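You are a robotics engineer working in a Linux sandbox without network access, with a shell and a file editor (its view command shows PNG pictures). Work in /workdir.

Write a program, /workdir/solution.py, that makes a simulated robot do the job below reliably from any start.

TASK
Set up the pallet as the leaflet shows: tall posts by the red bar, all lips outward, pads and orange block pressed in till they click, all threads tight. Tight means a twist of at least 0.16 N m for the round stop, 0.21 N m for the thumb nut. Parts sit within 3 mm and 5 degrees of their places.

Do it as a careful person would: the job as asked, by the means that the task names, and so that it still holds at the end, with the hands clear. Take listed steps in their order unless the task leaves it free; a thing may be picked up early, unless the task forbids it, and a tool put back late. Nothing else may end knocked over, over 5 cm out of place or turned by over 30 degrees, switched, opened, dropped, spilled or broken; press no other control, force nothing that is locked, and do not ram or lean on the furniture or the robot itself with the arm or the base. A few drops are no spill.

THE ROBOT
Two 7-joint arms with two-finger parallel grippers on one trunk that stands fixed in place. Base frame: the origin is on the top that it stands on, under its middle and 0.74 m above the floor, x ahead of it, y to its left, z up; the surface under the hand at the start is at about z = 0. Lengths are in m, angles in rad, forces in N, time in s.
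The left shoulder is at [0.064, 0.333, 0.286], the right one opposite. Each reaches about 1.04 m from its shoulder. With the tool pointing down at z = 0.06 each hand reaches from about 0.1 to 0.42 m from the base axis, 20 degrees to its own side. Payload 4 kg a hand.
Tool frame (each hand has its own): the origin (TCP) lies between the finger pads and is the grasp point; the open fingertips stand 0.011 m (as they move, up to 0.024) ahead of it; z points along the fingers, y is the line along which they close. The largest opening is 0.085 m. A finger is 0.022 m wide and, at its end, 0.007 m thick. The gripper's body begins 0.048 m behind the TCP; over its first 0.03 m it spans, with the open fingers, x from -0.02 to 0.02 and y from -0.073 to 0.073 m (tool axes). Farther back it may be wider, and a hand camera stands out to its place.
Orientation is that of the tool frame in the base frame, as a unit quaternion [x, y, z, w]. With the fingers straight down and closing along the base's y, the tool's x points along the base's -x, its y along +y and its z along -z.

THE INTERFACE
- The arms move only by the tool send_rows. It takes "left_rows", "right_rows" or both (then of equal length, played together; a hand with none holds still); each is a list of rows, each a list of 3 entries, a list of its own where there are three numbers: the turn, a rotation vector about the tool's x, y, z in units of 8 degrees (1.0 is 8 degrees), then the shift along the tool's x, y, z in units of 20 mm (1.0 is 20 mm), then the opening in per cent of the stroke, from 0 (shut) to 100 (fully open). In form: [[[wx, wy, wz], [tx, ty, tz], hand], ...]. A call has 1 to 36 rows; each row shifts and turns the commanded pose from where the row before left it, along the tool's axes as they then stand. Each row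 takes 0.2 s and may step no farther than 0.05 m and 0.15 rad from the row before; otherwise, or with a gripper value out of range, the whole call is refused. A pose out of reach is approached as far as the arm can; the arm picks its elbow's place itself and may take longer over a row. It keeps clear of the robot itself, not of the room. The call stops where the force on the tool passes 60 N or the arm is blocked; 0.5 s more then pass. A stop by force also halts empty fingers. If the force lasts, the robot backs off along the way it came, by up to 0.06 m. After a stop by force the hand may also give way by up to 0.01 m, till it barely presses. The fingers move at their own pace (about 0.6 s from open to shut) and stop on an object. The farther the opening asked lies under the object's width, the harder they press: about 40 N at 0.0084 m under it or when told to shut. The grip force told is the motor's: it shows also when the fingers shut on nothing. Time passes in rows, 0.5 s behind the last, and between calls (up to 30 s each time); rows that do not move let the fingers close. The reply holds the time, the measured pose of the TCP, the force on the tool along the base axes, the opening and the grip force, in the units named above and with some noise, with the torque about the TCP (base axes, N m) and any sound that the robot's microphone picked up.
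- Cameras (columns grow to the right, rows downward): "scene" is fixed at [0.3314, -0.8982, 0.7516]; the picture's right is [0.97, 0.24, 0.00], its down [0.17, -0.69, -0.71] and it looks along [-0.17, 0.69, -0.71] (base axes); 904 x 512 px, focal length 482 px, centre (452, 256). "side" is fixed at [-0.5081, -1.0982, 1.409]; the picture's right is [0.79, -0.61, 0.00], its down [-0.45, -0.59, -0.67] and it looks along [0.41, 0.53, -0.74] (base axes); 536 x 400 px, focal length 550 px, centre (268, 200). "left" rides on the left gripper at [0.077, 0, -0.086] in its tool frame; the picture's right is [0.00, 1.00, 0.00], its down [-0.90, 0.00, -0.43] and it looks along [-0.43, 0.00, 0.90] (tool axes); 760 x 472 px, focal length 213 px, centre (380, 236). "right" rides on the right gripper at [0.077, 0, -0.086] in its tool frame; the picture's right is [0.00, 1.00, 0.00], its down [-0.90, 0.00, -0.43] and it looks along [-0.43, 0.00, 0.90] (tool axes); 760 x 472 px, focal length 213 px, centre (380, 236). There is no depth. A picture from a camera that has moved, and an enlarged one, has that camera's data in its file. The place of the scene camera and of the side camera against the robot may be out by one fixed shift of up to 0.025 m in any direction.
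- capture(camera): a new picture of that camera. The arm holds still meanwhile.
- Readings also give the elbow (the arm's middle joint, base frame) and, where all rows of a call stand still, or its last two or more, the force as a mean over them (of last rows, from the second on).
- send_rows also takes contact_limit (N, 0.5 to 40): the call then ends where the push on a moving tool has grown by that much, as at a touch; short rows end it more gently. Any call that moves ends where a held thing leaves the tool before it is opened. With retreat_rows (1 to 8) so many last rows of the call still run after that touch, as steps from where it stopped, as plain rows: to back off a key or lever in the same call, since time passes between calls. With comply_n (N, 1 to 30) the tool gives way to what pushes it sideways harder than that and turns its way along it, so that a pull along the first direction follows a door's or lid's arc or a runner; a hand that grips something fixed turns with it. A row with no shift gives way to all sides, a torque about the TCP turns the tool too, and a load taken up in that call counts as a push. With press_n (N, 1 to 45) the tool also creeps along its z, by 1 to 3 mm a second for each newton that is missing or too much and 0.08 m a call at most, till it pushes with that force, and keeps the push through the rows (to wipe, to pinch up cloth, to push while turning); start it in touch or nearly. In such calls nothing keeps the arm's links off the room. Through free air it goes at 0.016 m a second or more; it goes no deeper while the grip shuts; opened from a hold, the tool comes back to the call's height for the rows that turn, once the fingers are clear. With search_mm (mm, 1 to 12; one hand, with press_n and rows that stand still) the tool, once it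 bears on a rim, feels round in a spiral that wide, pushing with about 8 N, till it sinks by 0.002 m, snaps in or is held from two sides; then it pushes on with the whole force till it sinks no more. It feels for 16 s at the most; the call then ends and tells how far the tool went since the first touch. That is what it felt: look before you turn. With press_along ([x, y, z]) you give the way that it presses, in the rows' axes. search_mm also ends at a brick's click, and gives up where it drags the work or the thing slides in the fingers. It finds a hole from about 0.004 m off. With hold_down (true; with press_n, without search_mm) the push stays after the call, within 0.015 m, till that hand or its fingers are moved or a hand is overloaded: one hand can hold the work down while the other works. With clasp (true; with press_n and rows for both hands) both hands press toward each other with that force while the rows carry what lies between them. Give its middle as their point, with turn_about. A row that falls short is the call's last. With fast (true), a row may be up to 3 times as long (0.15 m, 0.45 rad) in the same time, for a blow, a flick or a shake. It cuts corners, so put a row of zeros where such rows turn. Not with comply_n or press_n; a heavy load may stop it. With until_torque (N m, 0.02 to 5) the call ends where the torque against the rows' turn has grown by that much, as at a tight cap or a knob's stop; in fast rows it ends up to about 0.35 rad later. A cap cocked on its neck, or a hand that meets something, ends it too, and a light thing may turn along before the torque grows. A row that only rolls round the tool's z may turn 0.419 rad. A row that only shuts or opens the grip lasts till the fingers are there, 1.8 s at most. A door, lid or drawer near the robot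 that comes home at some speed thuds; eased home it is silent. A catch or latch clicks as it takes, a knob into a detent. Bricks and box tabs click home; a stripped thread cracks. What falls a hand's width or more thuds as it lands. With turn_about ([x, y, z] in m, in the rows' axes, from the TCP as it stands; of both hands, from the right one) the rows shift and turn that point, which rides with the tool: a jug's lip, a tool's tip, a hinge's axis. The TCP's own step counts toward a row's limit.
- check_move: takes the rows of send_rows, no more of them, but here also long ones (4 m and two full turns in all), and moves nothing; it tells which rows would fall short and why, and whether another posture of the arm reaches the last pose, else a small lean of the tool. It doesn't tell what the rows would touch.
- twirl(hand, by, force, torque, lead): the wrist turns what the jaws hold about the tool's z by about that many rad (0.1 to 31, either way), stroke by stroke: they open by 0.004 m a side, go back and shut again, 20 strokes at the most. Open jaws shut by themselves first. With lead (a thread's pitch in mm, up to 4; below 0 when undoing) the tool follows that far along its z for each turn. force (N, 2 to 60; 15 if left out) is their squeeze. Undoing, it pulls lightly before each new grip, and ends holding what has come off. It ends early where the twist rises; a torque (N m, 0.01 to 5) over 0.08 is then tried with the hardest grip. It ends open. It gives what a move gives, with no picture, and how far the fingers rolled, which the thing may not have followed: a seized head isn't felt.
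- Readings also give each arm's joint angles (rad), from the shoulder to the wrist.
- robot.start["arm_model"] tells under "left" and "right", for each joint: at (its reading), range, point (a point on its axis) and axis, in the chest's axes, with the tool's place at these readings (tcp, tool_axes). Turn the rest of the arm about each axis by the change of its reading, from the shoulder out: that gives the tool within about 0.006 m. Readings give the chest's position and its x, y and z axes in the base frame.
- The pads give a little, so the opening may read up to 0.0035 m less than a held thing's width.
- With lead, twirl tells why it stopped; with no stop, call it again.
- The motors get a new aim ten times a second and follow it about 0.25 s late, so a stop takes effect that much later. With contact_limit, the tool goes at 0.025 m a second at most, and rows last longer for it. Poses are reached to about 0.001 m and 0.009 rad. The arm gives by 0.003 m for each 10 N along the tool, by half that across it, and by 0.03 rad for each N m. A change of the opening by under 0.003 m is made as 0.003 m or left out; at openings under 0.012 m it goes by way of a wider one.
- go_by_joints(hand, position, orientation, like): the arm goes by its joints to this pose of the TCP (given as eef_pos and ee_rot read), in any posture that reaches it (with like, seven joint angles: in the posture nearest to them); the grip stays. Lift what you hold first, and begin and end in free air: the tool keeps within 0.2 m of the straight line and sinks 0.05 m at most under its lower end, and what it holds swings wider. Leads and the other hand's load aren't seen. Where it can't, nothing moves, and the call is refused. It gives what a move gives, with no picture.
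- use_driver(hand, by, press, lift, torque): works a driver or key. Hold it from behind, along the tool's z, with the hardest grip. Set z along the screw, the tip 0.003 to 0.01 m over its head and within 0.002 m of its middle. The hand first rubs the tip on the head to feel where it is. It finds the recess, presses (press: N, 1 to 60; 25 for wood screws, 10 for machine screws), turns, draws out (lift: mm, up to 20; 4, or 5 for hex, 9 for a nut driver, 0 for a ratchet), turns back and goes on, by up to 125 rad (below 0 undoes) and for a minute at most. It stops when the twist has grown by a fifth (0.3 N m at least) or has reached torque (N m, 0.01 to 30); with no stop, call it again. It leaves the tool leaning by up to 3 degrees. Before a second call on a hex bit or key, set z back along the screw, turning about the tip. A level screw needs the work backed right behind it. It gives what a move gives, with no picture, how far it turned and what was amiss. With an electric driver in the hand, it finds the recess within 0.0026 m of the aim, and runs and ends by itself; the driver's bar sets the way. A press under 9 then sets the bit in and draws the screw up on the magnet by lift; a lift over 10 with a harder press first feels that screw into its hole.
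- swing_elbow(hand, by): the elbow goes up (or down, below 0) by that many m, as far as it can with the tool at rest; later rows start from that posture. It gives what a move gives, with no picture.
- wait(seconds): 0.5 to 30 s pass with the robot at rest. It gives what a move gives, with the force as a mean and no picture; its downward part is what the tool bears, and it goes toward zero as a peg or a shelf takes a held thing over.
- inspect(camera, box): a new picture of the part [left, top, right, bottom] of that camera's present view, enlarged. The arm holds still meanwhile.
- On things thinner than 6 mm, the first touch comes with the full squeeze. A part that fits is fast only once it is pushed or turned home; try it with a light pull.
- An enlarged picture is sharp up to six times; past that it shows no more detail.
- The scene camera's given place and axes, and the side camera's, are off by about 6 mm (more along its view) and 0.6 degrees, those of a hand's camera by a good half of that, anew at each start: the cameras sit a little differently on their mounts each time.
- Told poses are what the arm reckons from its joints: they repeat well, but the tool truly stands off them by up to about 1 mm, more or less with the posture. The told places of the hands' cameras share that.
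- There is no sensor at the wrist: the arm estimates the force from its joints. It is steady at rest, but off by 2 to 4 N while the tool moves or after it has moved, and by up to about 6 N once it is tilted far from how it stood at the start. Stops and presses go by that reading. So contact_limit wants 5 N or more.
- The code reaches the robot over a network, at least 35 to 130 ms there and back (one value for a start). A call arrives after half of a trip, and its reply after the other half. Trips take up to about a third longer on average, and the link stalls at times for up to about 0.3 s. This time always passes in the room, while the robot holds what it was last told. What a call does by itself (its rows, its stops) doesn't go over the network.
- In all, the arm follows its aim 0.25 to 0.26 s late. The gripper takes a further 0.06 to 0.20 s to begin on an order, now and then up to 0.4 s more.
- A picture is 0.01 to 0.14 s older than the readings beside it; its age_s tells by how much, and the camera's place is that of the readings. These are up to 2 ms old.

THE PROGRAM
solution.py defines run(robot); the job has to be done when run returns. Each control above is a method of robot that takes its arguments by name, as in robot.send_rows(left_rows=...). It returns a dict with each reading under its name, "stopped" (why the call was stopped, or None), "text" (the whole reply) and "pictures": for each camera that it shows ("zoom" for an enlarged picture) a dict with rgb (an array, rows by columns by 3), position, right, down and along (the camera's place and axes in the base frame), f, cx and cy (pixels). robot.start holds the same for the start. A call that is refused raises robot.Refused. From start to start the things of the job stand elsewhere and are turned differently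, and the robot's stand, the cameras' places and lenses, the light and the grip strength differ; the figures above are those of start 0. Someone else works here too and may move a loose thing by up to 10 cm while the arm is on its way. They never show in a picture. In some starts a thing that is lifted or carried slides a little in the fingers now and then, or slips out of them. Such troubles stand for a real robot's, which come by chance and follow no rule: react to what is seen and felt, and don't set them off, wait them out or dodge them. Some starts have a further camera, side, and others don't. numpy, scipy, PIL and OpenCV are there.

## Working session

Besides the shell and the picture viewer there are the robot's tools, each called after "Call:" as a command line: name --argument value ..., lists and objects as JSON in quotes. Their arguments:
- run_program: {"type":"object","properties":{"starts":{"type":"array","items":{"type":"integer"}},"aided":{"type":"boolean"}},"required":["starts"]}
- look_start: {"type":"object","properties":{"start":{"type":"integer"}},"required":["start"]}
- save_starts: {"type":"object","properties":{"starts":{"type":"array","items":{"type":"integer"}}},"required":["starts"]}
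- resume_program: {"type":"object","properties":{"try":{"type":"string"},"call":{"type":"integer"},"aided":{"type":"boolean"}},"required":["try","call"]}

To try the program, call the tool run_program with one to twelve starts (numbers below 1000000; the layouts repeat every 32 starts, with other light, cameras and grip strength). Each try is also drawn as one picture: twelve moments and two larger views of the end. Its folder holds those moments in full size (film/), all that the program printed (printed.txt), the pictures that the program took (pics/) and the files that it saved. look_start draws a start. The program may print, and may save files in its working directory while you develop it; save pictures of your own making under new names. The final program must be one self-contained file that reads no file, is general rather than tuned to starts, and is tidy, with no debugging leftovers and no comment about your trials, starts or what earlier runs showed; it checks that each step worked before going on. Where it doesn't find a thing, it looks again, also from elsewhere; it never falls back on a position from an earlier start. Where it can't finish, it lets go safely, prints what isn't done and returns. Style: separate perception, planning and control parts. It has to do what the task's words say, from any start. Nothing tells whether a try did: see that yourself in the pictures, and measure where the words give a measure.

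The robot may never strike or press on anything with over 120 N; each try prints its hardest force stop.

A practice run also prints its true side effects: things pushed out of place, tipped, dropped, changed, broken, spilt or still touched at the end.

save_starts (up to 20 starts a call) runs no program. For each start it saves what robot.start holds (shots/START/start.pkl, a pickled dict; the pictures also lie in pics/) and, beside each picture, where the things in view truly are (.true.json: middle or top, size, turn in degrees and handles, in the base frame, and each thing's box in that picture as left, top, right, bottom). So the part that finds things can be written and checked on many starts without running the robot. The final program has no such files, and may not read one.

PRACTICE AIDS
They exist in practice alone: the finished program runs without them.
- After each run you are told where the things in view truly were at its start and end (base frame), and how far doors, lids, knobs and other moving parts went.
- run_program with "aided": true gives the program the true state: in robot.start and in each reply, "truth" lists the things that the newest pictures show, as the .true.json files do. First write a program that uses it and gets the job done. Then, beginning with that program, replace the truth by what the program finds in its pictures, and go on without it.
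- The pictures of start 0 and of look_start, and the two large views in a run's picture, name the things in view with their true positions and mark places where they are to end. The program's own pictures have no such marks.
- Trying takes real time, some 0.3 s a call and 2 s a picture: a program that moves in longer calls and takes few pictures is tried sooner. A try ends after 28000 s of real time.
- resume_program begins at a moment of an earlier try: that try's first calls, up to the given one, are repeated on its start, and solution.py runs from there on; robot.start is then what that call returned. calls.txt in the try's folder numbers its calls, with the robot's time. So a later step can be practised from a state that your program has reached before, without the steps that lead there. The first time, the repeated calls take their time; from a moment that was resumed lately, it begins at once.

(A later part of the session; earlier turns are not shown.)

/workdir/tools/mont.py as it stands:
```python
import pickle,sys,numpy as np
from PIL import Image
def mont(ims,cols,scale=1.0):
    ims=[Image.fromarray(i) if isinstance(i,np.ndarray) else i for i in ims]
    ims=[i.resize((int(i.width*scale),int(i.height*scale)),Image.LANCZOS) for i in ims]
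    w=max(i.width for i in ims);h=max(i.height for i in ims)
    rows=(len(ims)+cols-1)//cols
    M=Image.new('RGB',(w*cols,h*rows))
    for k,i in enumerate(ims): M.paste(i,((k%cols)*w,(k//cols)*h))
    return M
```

Call:
run_program --starts '[0]'

```text
start 0: the program ran to its end; ended at 2 s after 7 calls; force stops 0; side effects: none; picture: runs/003_start0/film.png
truly, at the start (base frame, m): pallet deck middle [0.325, -0.088, 0.03], turned -95.0 degrees; tall post middle [0.482, 0.315, 0.017], turned 55.0 degrees; tall post middle [0.348, 0.183, 0.048], turned -98.0 degrees; short post middle [0.136, 0.194, 0.031], turned -44.0 degrees; short post middle [0.259, 0.196, 0.037], turned -98.0 degrees; end bar middle [0.327, -0.313, 0.024], turned 5.0 degrees; rest pad middle [0.228, -0.33, 0.015], turned -90.0 degrees; rest pad middle [0.228, -0.38, 0.015], turned -90.0 degrees; rest pad middle [0.228, -0.43, 0.015], turned -90.0 degrees; rest pad middle [0.248, -0.557, 0.009], turned -8.0 degrees; data block middle [0.455, -0.547, 0.01], turned -139.0 degrees; round stop middle [0.445, -0.419, 0.018], turned 101.0 degrees; thumb nut middle [0.191, -0.227, 0.009], turned 69.0 degrees; thumb nut middle [0.341, -0.458, 0.022], turned 129.0 degrees; bushes bin middle [0.663, -0.56, 0.363], turned -90.0 degrees; leaflet middle [0.552, -0.104, 0.133], turned -87.0 degrees
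truly, at the end (base frame, m): pallet deck middle [0.325, -0.088, 0.03], turned -95.0 degrees; tall post middle [0.482, 0.315, 0.017], turned 55.0 degrees; tall post middle [0.348, 0.183, 0.048], turned -98.0 degrees; short post middle [0.136, 0.194, 0.031], turned -44.0 degrees; short post middle [0.259, 0.196, 0.037], turned -98.0 degrees; end bar middle [0.327, -0.313, 0.024], turned 5.0 degrees; rest pad middle [0.228, -0.33, 0.015], turned -90.0 degrees; rest pad middle [0.228, -0.38, 0.015], turned -90.0 degrees; rest pad middle [0.228, -0.43, 0.015], turned -90.0 degrees; rest pad middle [0.248, -0.557, 0.009], turned -8.0 degrees; data block middle [0.455, -0.547, 0.01], turned -139.0 degrees; round stop middle [0.445, -0.419, 0.018], turned 101.0 degrees; thumb nut middle [0.191, -0.227, 0.009], turned 69.0 degrees; thumb nut middle [0.341, -0.458, 0.022], turned 129.0 degrees; bushes bin middle [0.663, -0.56, 0.363], turned -90.0 degrees; leaflet middle [0.552, -0.104, 0.133], turned -87.0 degrees
 0.0]
right_force: [-0.3, 0.1, 0.0]
right_wrist_torque: [0.0, -0.04, -0.01]
right_finger_gap: 0.0852
right_finger_force: 0.0
right_joint angles: [-0.01, 0.419, 0.67, 1.56, -0.269, 1.257, -2.419]
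right_elbow: [0.2352, -0.338, 0.6689]
left joints allow a turn about the tool's z of: [1.222, -5.934]
chest position: [-0.0, -0.0001, 0.2859]
chest axes: [[1.0, 0.0, 0.0], [0.0, 1.0, 0.0], [0.0, 0.0, 1.0]]
dict_keys(['stopped', 'text', 'time_s', 'left_eef_pos', 'left_ee_rot', 'left_force', 'left_wrist_torque', 'left_finger_gap', 'left_finger_force', 'left_joint angles', 'left_elbow', 'right_eef_pos', 'right_ee_rot', 'right_force', 'right_wrist_torque', 'right_finger_gap', 'right_finger_force', 'right_joint angles', 'right_elbow', "left joints allow a turn about the tool's z of", 'chest position', 'chest axes', 'pictures']) dict_keys([])
taken
dict_keys(['stopped', 'text', 'taken', 'pictures']) dict_keys(['left'])
1.97 times; it has an f, cx and cy of its own
{'zoom': {'position': array([ 0.3116, -0.1041,  0.37  ]), 'right': array([1.7e-03, 1.0e+00, 2.0e-04]), 'down': array([ 0.5858, -0.0012,  0.8104]), 'along': array([ 0.8104, -0.0013, -0.5858]), 'f': 418.2, 'cx': 380.0, 'cy': 346.1, 'age_s': 0.118, 'rgb': (472, 760, 3)}}
3.93 times; it has an f, cx and cy of its own
{'zoom': {'position': array([ 0.3116, -0.1041,  0.3699]), 'right': array([1.6e-03, 1.0e+00, 4.0e-04]), 'down': array([ 0.5858, -0.0012,  0.8104]), 'along': array([ 0.8104, -0.0011, -0.5858]), 'f': 836.4, 'cx': 675.0, 'cy': 692.3, 'age_s': 0.138, 'rgb': (472, 760, 3)}}
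3.93 times; it has an f, cx and cy of its own
{'zoom': {'position': array([ 0.3116, -0.1041,  0.3699]), 'right': array([1.6e-03, 1.0e+00, 5.0e-04]), 'down': array([ 0.5859, -0.0013,  0.8103]), 'along': array([ 0.8103, -0.001 , -0.5859]), 'f': 836.4, 'cx': 85.0, 'cy': 692.3, 'age_s': 0.119, 'rgb': (472, 760, 3)}}
3.93 times; it has an f, cx and cy of its own
{'zoom': {'position': array([ 0.3116, -0.1041,  0.3698]), 'right': array([1.5e-03, 1.0e+00, 6.0e-04]), 'down': array([ 0.586 , -0.0013,  0.8103]), 'along': array([ 0.8103, -0.0009, -0.586 ]), 'f': 836.4, 'cx': 675.0, 'cy': 220.3, 'age_s': 0.109, 'rgb': (472, 760, 3)}}
3.93 times; it has an f, cx and cy of its own
{'zoom': {'position': array([ 0.3117, -0.1041,  0.3698]), 'right': array([1.4e-03, 1.0e+00, 6.0e-04]), 'down': array([ 0.5861, -0.0013,  0.8102]), 'along': array([ 8.102e-01, -8.000e-04, -5.861e-01]), 'f': 836.4, 'cx': 85.0, 'cy': 220.3, 'age_s': 0.119, 'rgb': (472, 760, 3)}}
```

```bash
cd /workdir; ls -R runs/003_start0; cat runs/003_start0/calls.txt; head -c 1500 runs/003_start0/printed.txt
```

```text
runs/003_start0:
calls.txt
film
film.png
pics
printed.txt
solution.py

runs/003_start0/film:
00_0s.png
01_0s.png
02_0s.png
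03_0s.png
04_0s.png
05_0s.png
06_2s.png
07_2s.png
08_2s.png
09_2s.png
10_2s.png
11_2s.png

runs/003_start0/pics:
000_left.json
000_left.png
000_right.json
000_right.png
000_scene.json
000_scene.png
000_side.json
000_side.png
002_left.json
002_left.png
003_zoom.json
003_zoom.png
004_zoom.json
004_zoom.png
005_zoom.json
005_zoom.png
006_zoom.json
006_zoom.png
007_zoom.json
007_zoom.png
1 1.4 s send_rows
2 1.5 s capture
3 1.6 s inspect
4 1.7 s inspect
5 1.8 s inspect
6 1.9 s inspect
7 2.0 s inspect
time_s: 1.4
left_eef_pos: [0.4202, -0.1033, 0.3307]
left_ee_rot: [0.001, 0.969, 0.0, 0.248]
left_force: [-1.0, 0.5, 0.9]
left_wrist_torque: [-0.01, 0.18, -0.09]
left_finger_gap: 0.0852
left_finger_force: 0.1
left_joint angles: [1.318, 0.433, 0.319, 1.365, 0.328, 1.122, 1.993]
left_elbow: [0.11, 0.1591, 0.667]
right_eef_pos: [0.463, -0.5309, 0.2604]
right_ee_rot: [0.0, 1.0, 0.0, 0.0]
right_force: [-0.3, 0.1, 0.0]
right_wrist_torque: [0.0, -0.04, -0.01]
right_finger_gap: 0.0852
right_finger_force: 0.0
right_joint angles: [-0.01, 0.419, 0.67, 1.56, -0.269, 1.257, -2.419]
right_elbow: [0.2352, -0.338, 0.6689]
left joints allow a turn about the tool's z of: [1.222, -5.934]
chest position: [-0.0, -0.0001, 0.2859]
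chest axes: [[1.0, 0.0, 0.0], [0.0, 1.0, 0.0], [0.0, 0.0, 1.0]]
dict_keys(['stopped', 'text', 'time_s', 'left_eef_pos', 'left_ee_rot', 'left_force', 'left_wrist_torque', 'left_finger_gap', 'left_finger_force', 'left_joint angles', 'left_elbow', 'right_eef_pos', 'right_ee_rot', 'right_force', 'right_wrist_torque', 'right_finger_gap', 'right_finger_force', 'right_joint angles', 'right_elbow', "left joints allow a turn about the tool's z of", 'chest position', 'chest axes', 'pictures']) dict_keys([])
taken
dict_keys(['stopped', 'text', 'taken', 'pictures']) dict_keys(['left'])
1.97 times; it has an f, cx and cy of its own
{'zoom': {'position': array([ 0.3116, -0.1041,  0.37  ]), 'right': array([1.7e-03, 1.0e+00, 2.0e-04]), 'down': array([ 0.5858, -0.0012,  0.8104]), 'along': 
```

View /workdir/runs/003_start0/pics/003_zoom.png

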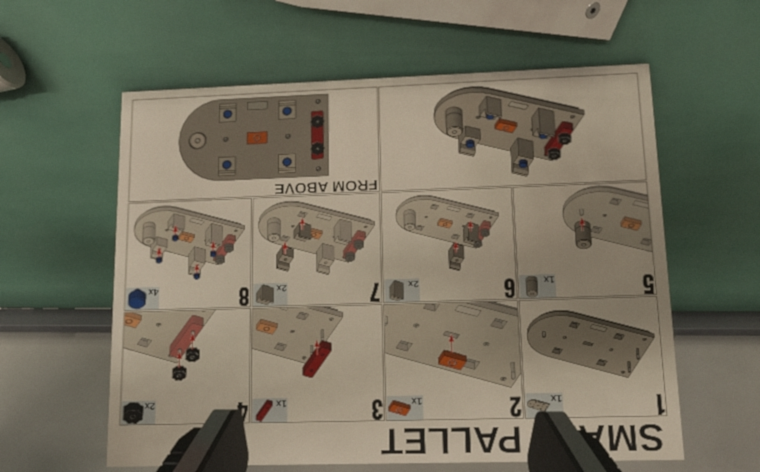

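View /workdir/runs/003_start0/film.png

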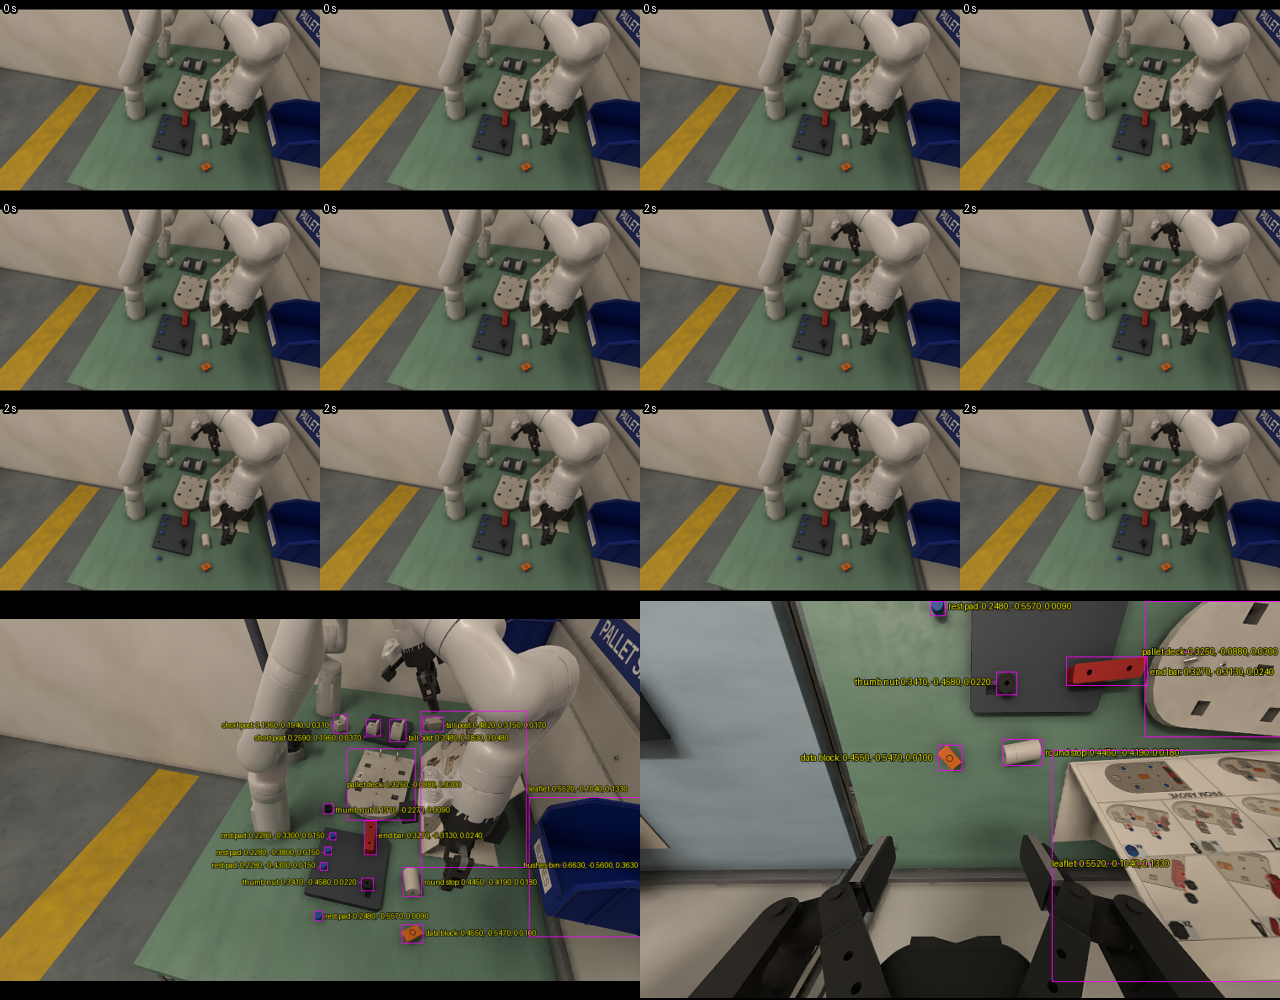

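```bash
cd /workdir; cat > tools/explib.py <<'E'
import numpy as np
from scipy.spatial.transform import Rotation as Rot
from PIL import Image

def rows_to(p0,R0,p1,R1,grip,step=0.04,rstep=0.13):
    rv=(Rot.from_matrix(R0.T@R1)).as_rotvec()
    n=int(max(1,np.ceil(np.linalg.norm(p1-p0)/step),np.ceil(np.linalg.norm(rv)/rstep)))
    rows=[];R=R0
    for i in range(n):
        d=R.T@((p1-p0)/n)
        rows.append([list(rv/n/np.radians(8)),list(d/0.02),grip])
        R=R@Rot.from_rotvec(rv/n).as_matrix()
    return rows
def down(yaw=0,pitch=0):
    z=np.array([np.sin(pitch),0,-np.cos(pitch)]); y=np.array([0,1.,0]); x=np.cross(y,z)
    return Rot.from_euler('z',yaw).as_matrix()@np.c_[x,y,z]
class Rb:
    def __init__(s,robot):
        s.r=robot; s.last=robot.start; s.grip={'left':100,'right':100}
    def pose(s,h):
        return np.array(s.last[h+'_eef_pos']),Rot.from_quat(s.last[h+'_ee_rot']).as_matrix()
    def go(s,h,p,R=None,grip=None,step=0.04,**k):
        p0,R0=s.pose(h)
        if R is None: R=R0
        if grip is not None: s.grip[h]=grip
        rows=rows_to(p0,R0,np.array(p,float),R,s.grip[h],step)
        while rows:
            s.last=s.r.send_rows(**{h+'_rows':rows[:36]},**k); rows=rows[36:]
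        e=np.linalg.norm(s.pose(h)[0]-p)
        if s.last['stopped'] or e>0.004: print('go',h,p,'stopped',s.last['stopped'],'err',e)
        return s.last
    def zoom(s,h,P,half,name=None):
        p,R=s.pose(h)
        c=p+R@[0.077,0,-0.086]
        d=R.T@(np.array(P)-c)
        x=d@[0,1,0];y=d@[-0.9026,0,-0.4305];z=d@[-0.4305,0,0.9026]
        u=380+213*x/z; v=236+213*y/z; r=213*half/z
        box=[int(max(0,u-r*1.6)),int(max(0,v-r)),int(min(760,u+r*1.6)),int(min(472,v+r))]
        o=s.r.inspect(camera=h,box=box)
        if name: Image.fromarray(o['pictures']['zoom']['rgb']).save(name+'.png')
        return o['pictures']['zoom']
    def look(s,h,P,dist,yaw,pitch,half=0.05,name=None):
        R=down(yaw,pitch)
        al=R@[-0.4305,0,0.9026]
        c=np.array(P)-al*dist
        s.go(h,c-R@[0.077,0,-0.086],R)
        return s.zoom(h,P,half,name)
E
cat tools/explib.py > solution.py; cat >> solution.py <<'E'
def run(robot):
    b=Rb(robot)
    b.go('left',[0.42,-0.104,0.33],down(0,0.5))
    for i,box in enumerate(([250,150,320,275],[305,150,385,275],[375,150,455,275],[440,150,525,275],[250,100,385,165],[375,95,520,165],[250,155,385,220],[375,150,525,220],[240,210,385,280],[375,205,535,280])):
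        if i<4: continue
        r=robot.inspect(camera='left',box=box)
        Image.fromarray(r['pictures']['zoom']['rgb'][::-1,::-1]).save(f'leaf{i}.png')
    b.go('left',[0.3,-0.09,0.3],down(0,0))
    b.look('left',[0.325,-0.088,0.025],0.25,0,-0.3,0.11,'deck')
    b.look('left',[0.335,0.03,0.025],0.2,0,0,0.05,'deck2')
    b.look('left',[0.315,-0.2,0.025],0.2,0,0,0.05,'deck3')
    b.go('left',[0.3,0.1,0.25],down(0,0))
    b.look('left',[0.348,0.183,0.05],0.24,0,0.2,0.06,'tall1')
    b.look('left',[0.482,0.315,0.02],0.2,0,0.2,0.05,'tall2')
    b.look('left',[0.482,0.315,0.02],0.2,-0.9,0.2,0.05,'tall3')
    b.look('left',[0.482,0.315,0.02],0.2,1.2,0.2,0.05,'tall4')
    b.go('left',[0.3,0.25,0.25],down(0,0))
    b.look('right',[0.455,-0.547,0.01],0.18,0,0.3,0.03,'block')
    b.look('right',[0.445,-0.419,0.02],0.18,0,0.3,0.04,'stop1')
    b.look('right',[0.445,-0.419,0.02],0.18,1.2,0.4,0.04,'stop2')
    b.look('right',[0.341,-0.458,0.02],0.18,0.6,0.4,0.03,'nut')
    b.look('right',[0.327,-0.313,0.02],0.18,0.6,0.3,0.05,'bar')
    b.look('right',[0.248,-0.557,0.01],0.18,1.2,0.4,0.03,'pad')
    b.look('right',[0.228,-0.38,0.01],0.18,0.8,0.0,0.06,'pad2')
E
```

```text
(no output)
```

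Call:
run_program --starts '[0]'

```text
start 0: the program ran to its end; ended at 43 s after 38 calls; force stops 0; side effects: none; picture: runs/004_start0/film.png
truly, at the start (base frame, m): pallet deck middle [0.325, -0.088, 0.03], turned -95.0 degrees; tall post middle [0.482, 0.315, 0.017], turned 55.0 degrees; tall post middle [0.348, 0.183, 0.048], turned -98.0 degrees; short post middle [0.136, 0.194, 0.031], turned -44.0 degrees; short post middle [0.259, 0.196, 0.037], turned -98.0 degrees; end bar middle [0.327, -0.313, 0.024], turned 5.0 degrees; rest pad middle [0.228, -0.33, 0.015], turned -90.0 degrees; rest pad middle [0.228, -0.38, 0.015], turned -90.0 degrees; rest pad middle [0.228, -0.43, 0.015], turned -90.0 degrees; rest pad middle [0.248, -0.557, 0.009], turned -8.0 degrees; data block middle [0.455, -0.547, 0.01], turned -139.0 degrees; round stop middle [0.445, -0.419, 0.018], turned 101.0 degrees; thumb nut middle [0.191, -0.227, 0.009], turned 69.0 degrees; thumb nut middle [0.341, -0.458, 0.022], turned 129.0 degrees; bushes bin middle [0.663, -0.56, 0.363], turned -90.0 degrees; leaflet middle [0.552, -0.104, 0.133], turned -87.0 degrees
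truly, at the end (base frame, m): pallet deck middle [0.325, -0.088, 0.03], turned -95.0 degrees; tall post middle [0.482, 0.315, 0.017], turned 55.0 degrees; tall post middle [0.348, 0.183, 0.048], turned -98.0 degrees; short post middle [0.136, 0.194, 0.031], turned -44.0 degrees; short post middle [0.259, 0.196, 0.037], turned -98.0 degrees; end bar middle [0.327, -0.313, 0.024], turned 5.0 degrees; rest pad middle [0.228, -0.33, 0.015], turned -90.0 degrees; rest pad middle [0.228, -0.38, 0.015], turned -90.0 degrees; rest pad middle [0.228, -0.43, 0.015], turned -90.0 degrees; rest pad middle [0.248, -0.557, 0.009], turned -8.0 degrees; data block middle [0.455, -0.547, 0.01], turned -139.0 degrees; round stop middle [0.445, -0.419, 0.018], turned 101.0 degrees; thumb nut middle [0.191, -0.227, 0.009], turned 69.0 degrees; thumb nut middle [0.341, -0.458, 0.022], turned 129.0 degrees; pad board middle [0.29, -0.405, 0.007], turned -90.0 degrees; post holder middle [0.31, 0.234, 0.009], turned -98.0 degrees
go left [0.46478337 0.33669567 0.110828  ] stopped stopped in row 7 (left hand): the arm was blocked (upper arm on something outside); the commanded pose is now the measured one err 0.007715968474113882
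go right [ 0.30796285 -0.32602402  0.09290787] stopped None err 0.08529353016257893
go right [ 0.22765861 -0.3803515   0.086468  ] stopped None err 0.0649061615496455
```

```bash
cd /workdir; ls . runs/004_start0; cat > tools/m.py <<'E'
import sys
sys.path.insert(0,'/workdir/tools')
from mont import *
out,cols,scale=sys.argv[1],int(sys.argv[2]),float(sys.argv[3])
mont([Image.open(f).convert('RGB') for f in sys.argv[4:]],cols,scale).save('/workdir/view/'+out+'.png')
E
d=$(dirname $(find . -name leaf4.png | head -1)); echo $d; python3 tools/m.py a 2 1 $d/leaf{9,8,7,6,5,4}.png;  python3 tools/m.py b 2 1 $d/{deck,deck2,deck3,tall1,tall2,tall3}.png; python3 tools/m.py c 2 1 $d/{tall4,block,stop1,stop2,nut,bar,pad,pad2}.png
```

```text
.:
pics
runs
shots
solution.py
start0
tools
view

runs/004_start0:
bar.png
block.png
calls.txt
deck.png
deck2.png
deck3.png
film
film.png
leaf4.png
leaf5.png
leaf6.png
leaf7.png
leaf8.png
leaf9.png
nut.png
pad.png
pad2.png
pics
printed.txt
solution.py
stop1.png
stop2.png
tall1.png
tall2.png
tall3.png
tall4.png
./runs/004_start0
```

View /workdir/view/a.png

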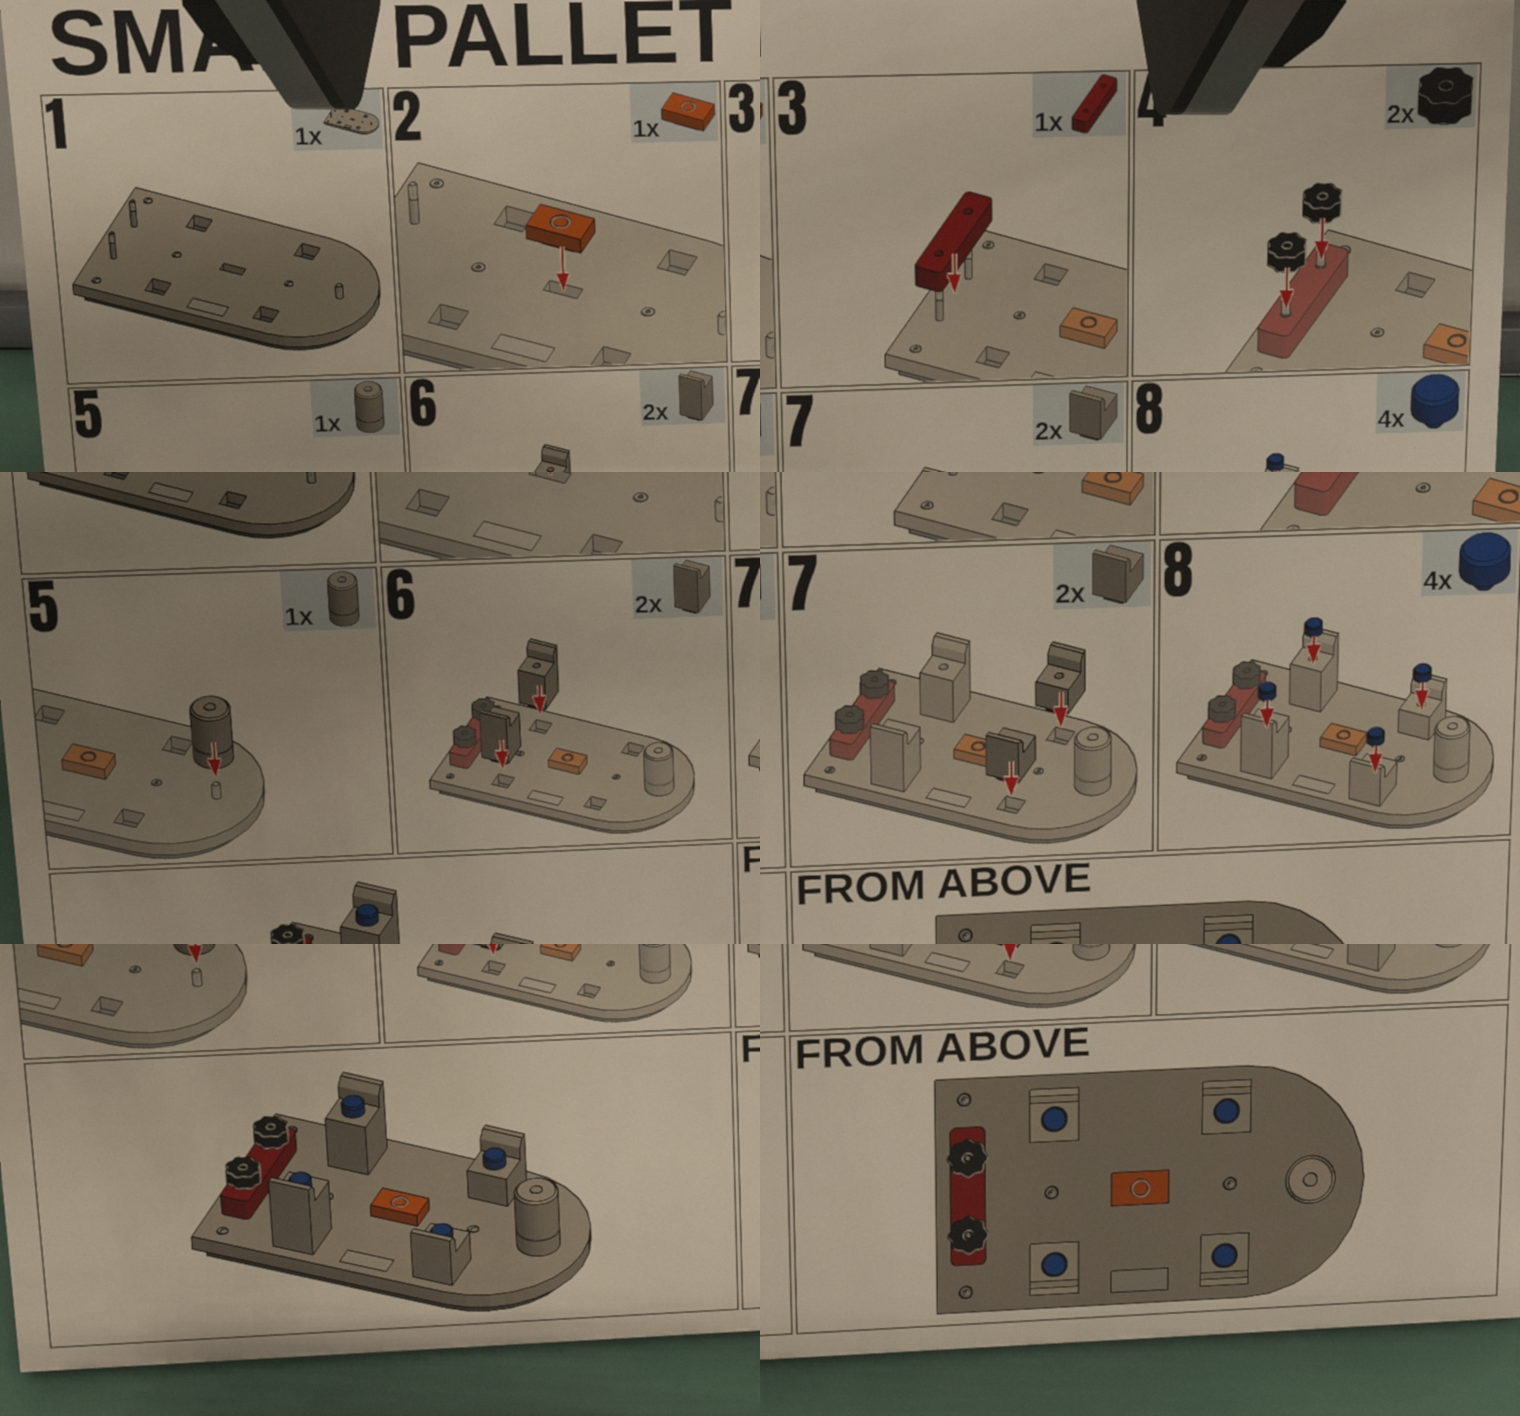

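View /workdir/view/b.png

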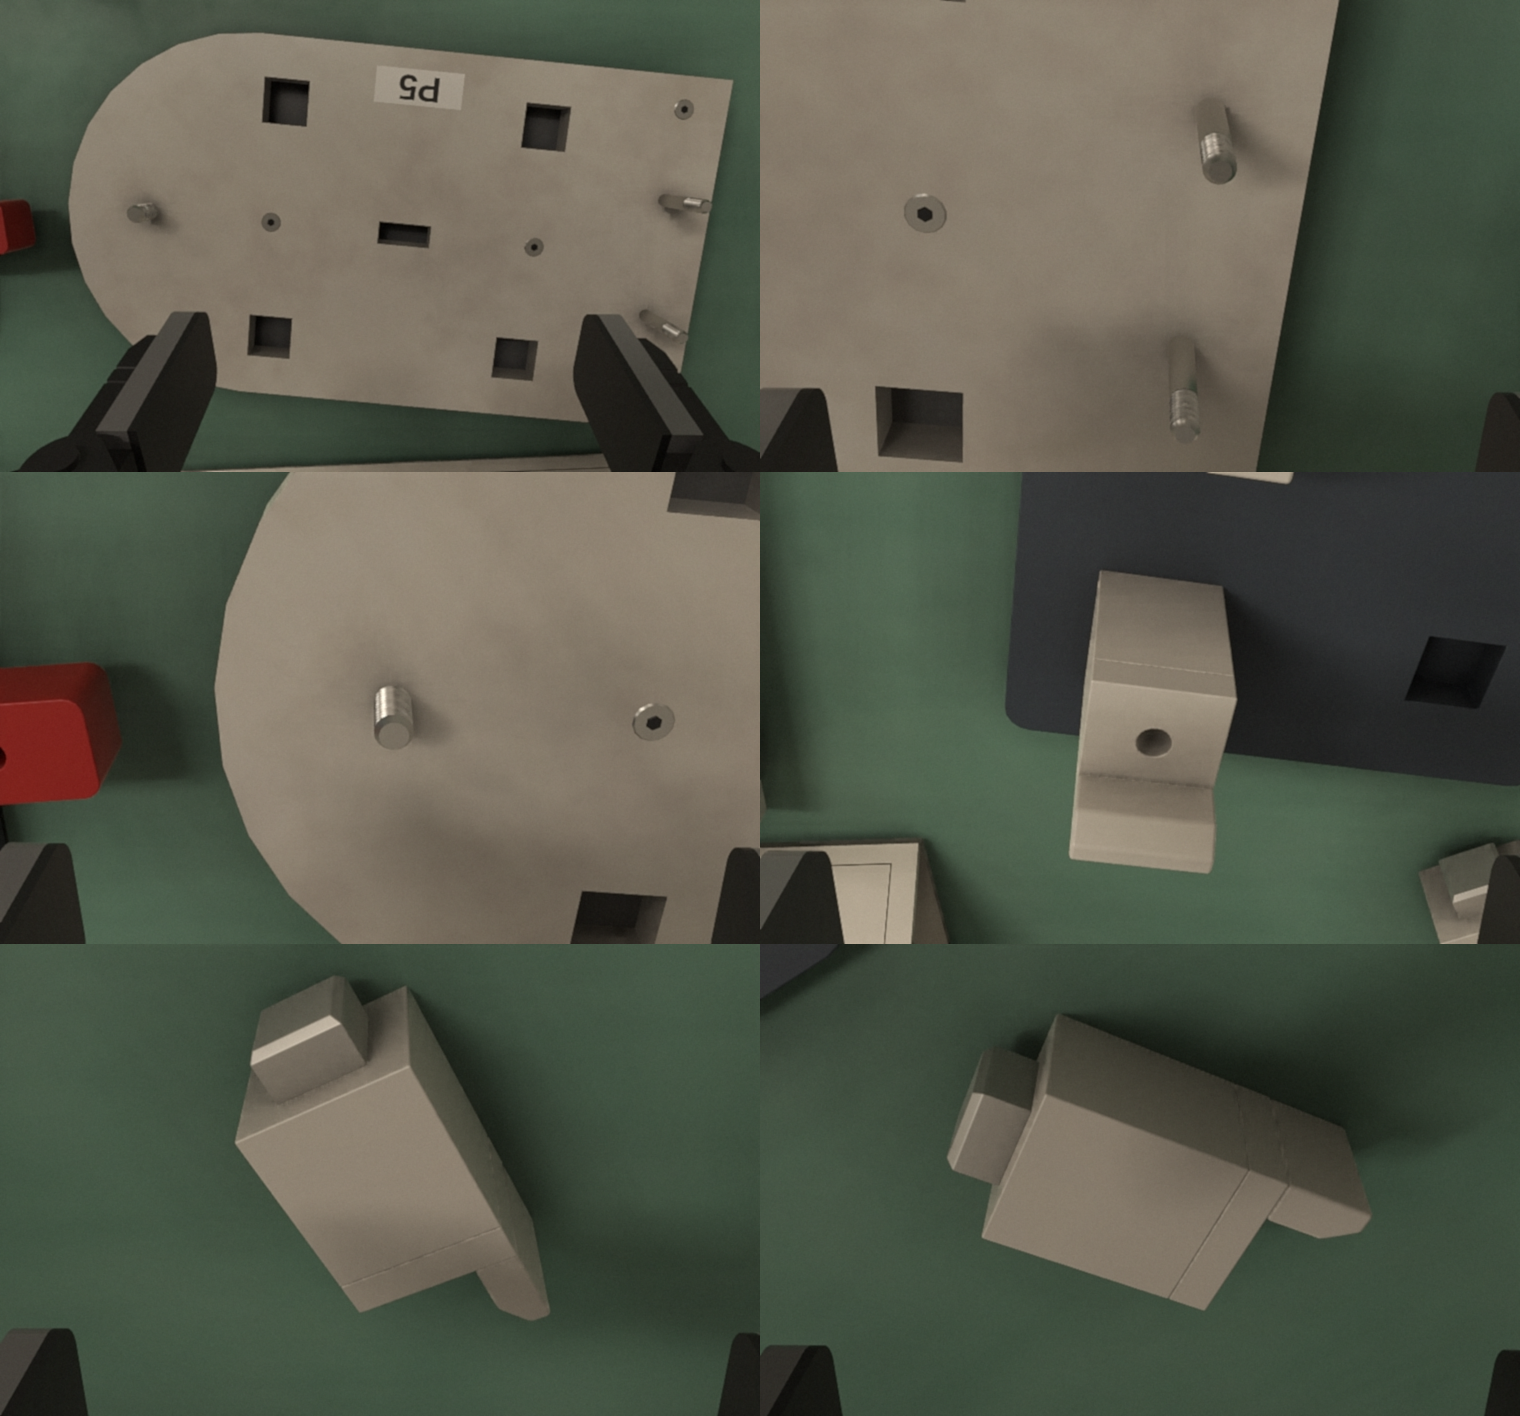

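View /workdir/view/c.png

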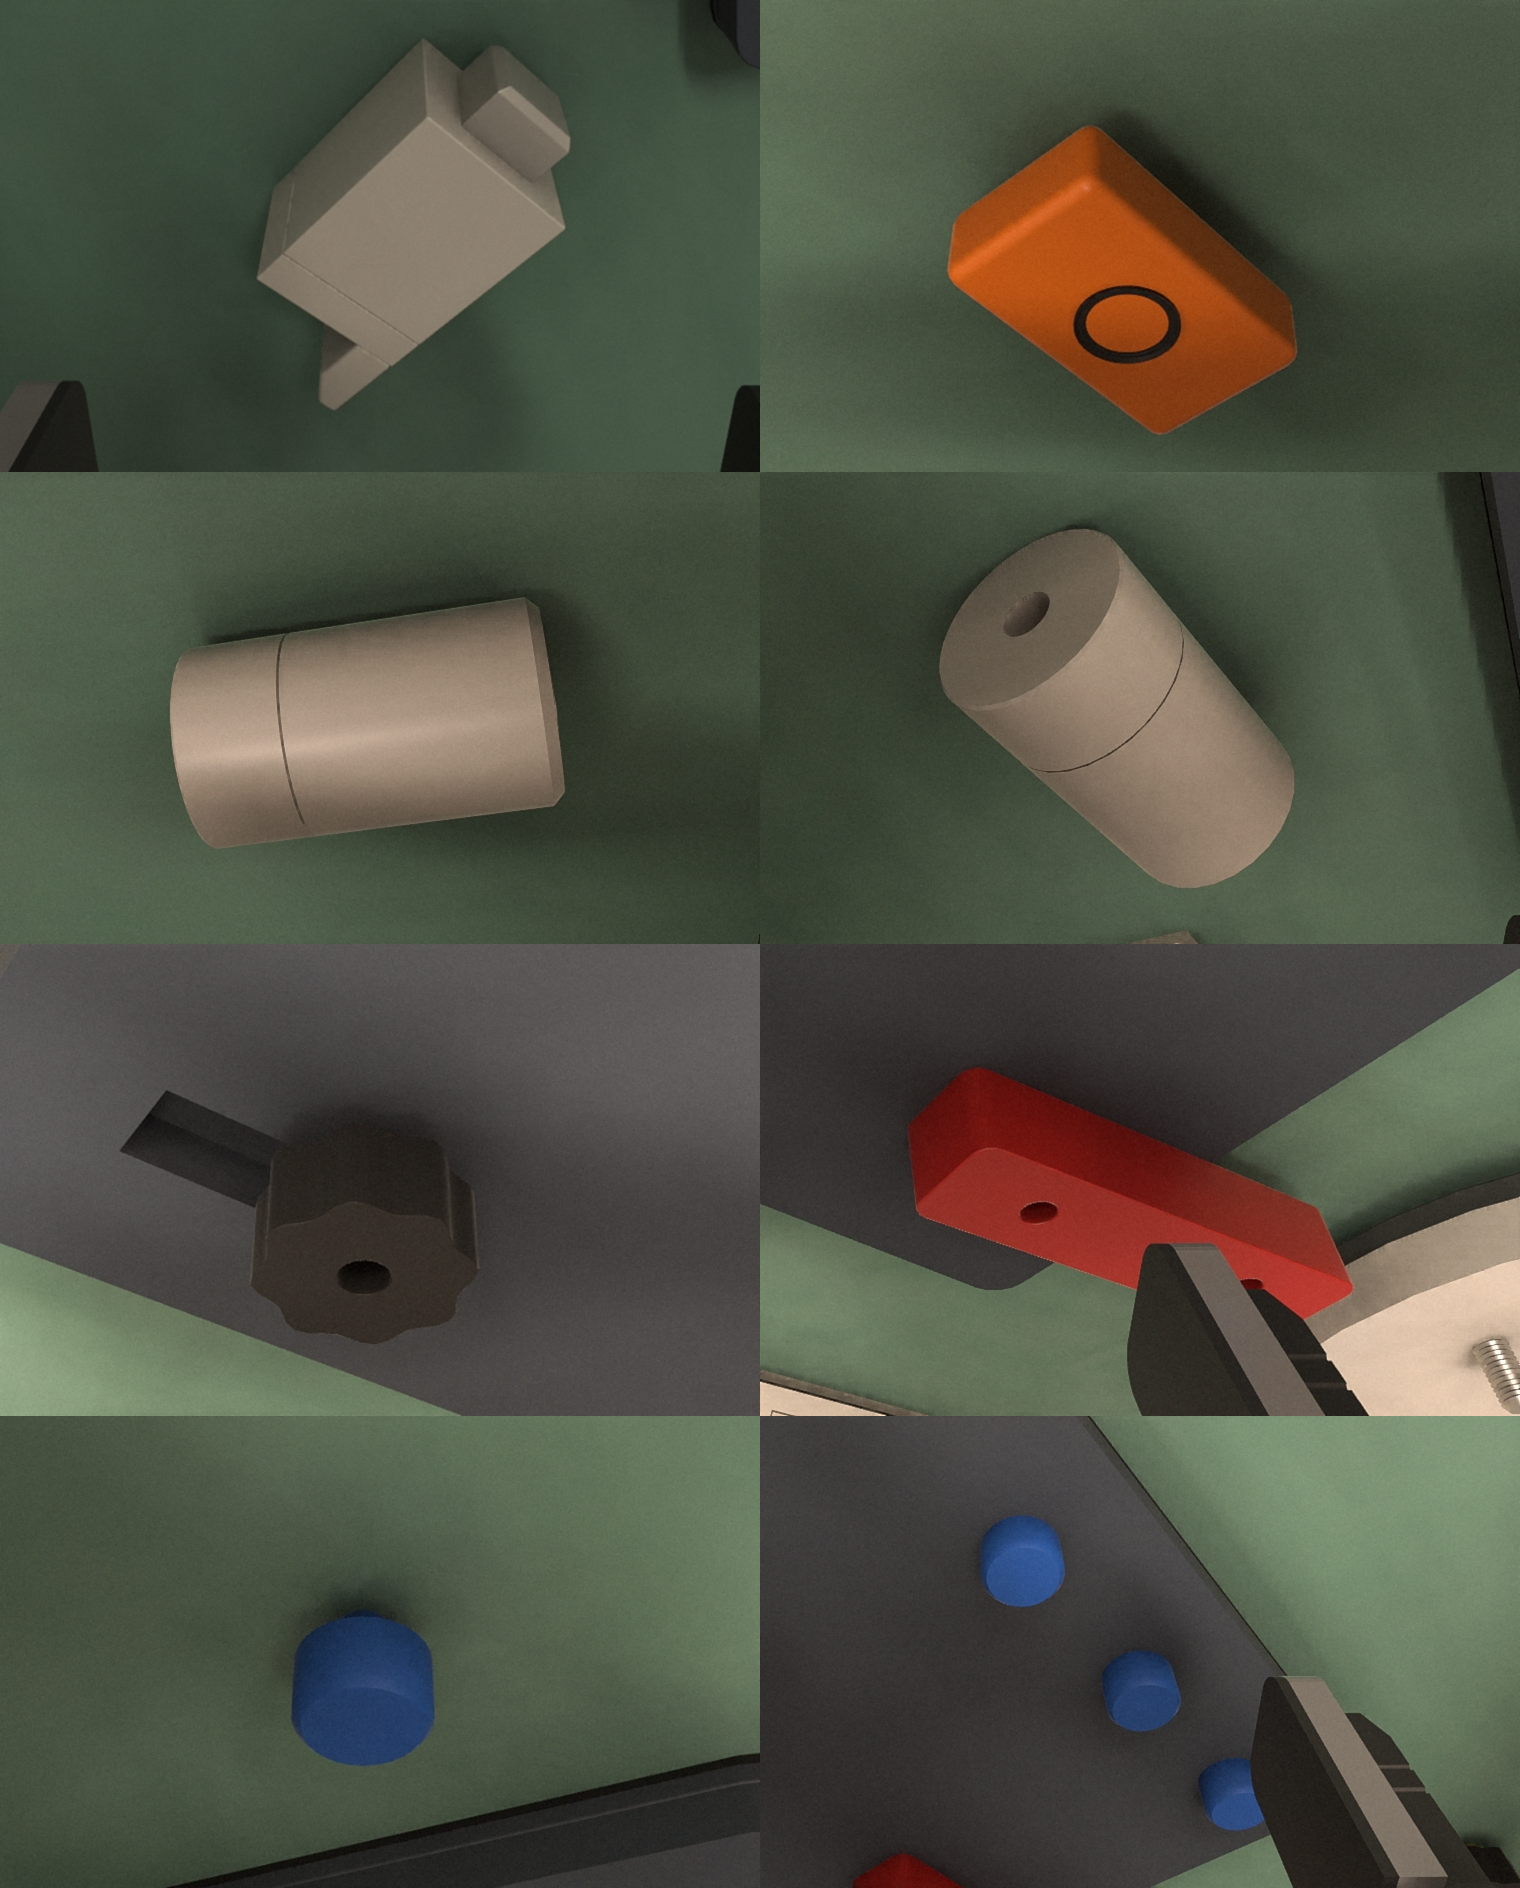

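```bash
cd /workdir; python3 -c "
import sys; sys.path.insert(0,'tools')
from mont import *
ims=[pickle.load(open(f'shots/{s}/start.pkl','rb'))['pictures']['scene']['rgb'] for s in (7,9,17,23,28,29,30,31)]
mont(ims,2).save(f'view/a.png')
ims=[pickle.load(open(f'shots/{s}/start.pkl','rb'))['pictures'][c]['rgb'] for s in range(8,32,2) for c in ('left','right')]
mont(ims,4,0.6).save(f'view/b.png')
"
```

```text
(no output)
```

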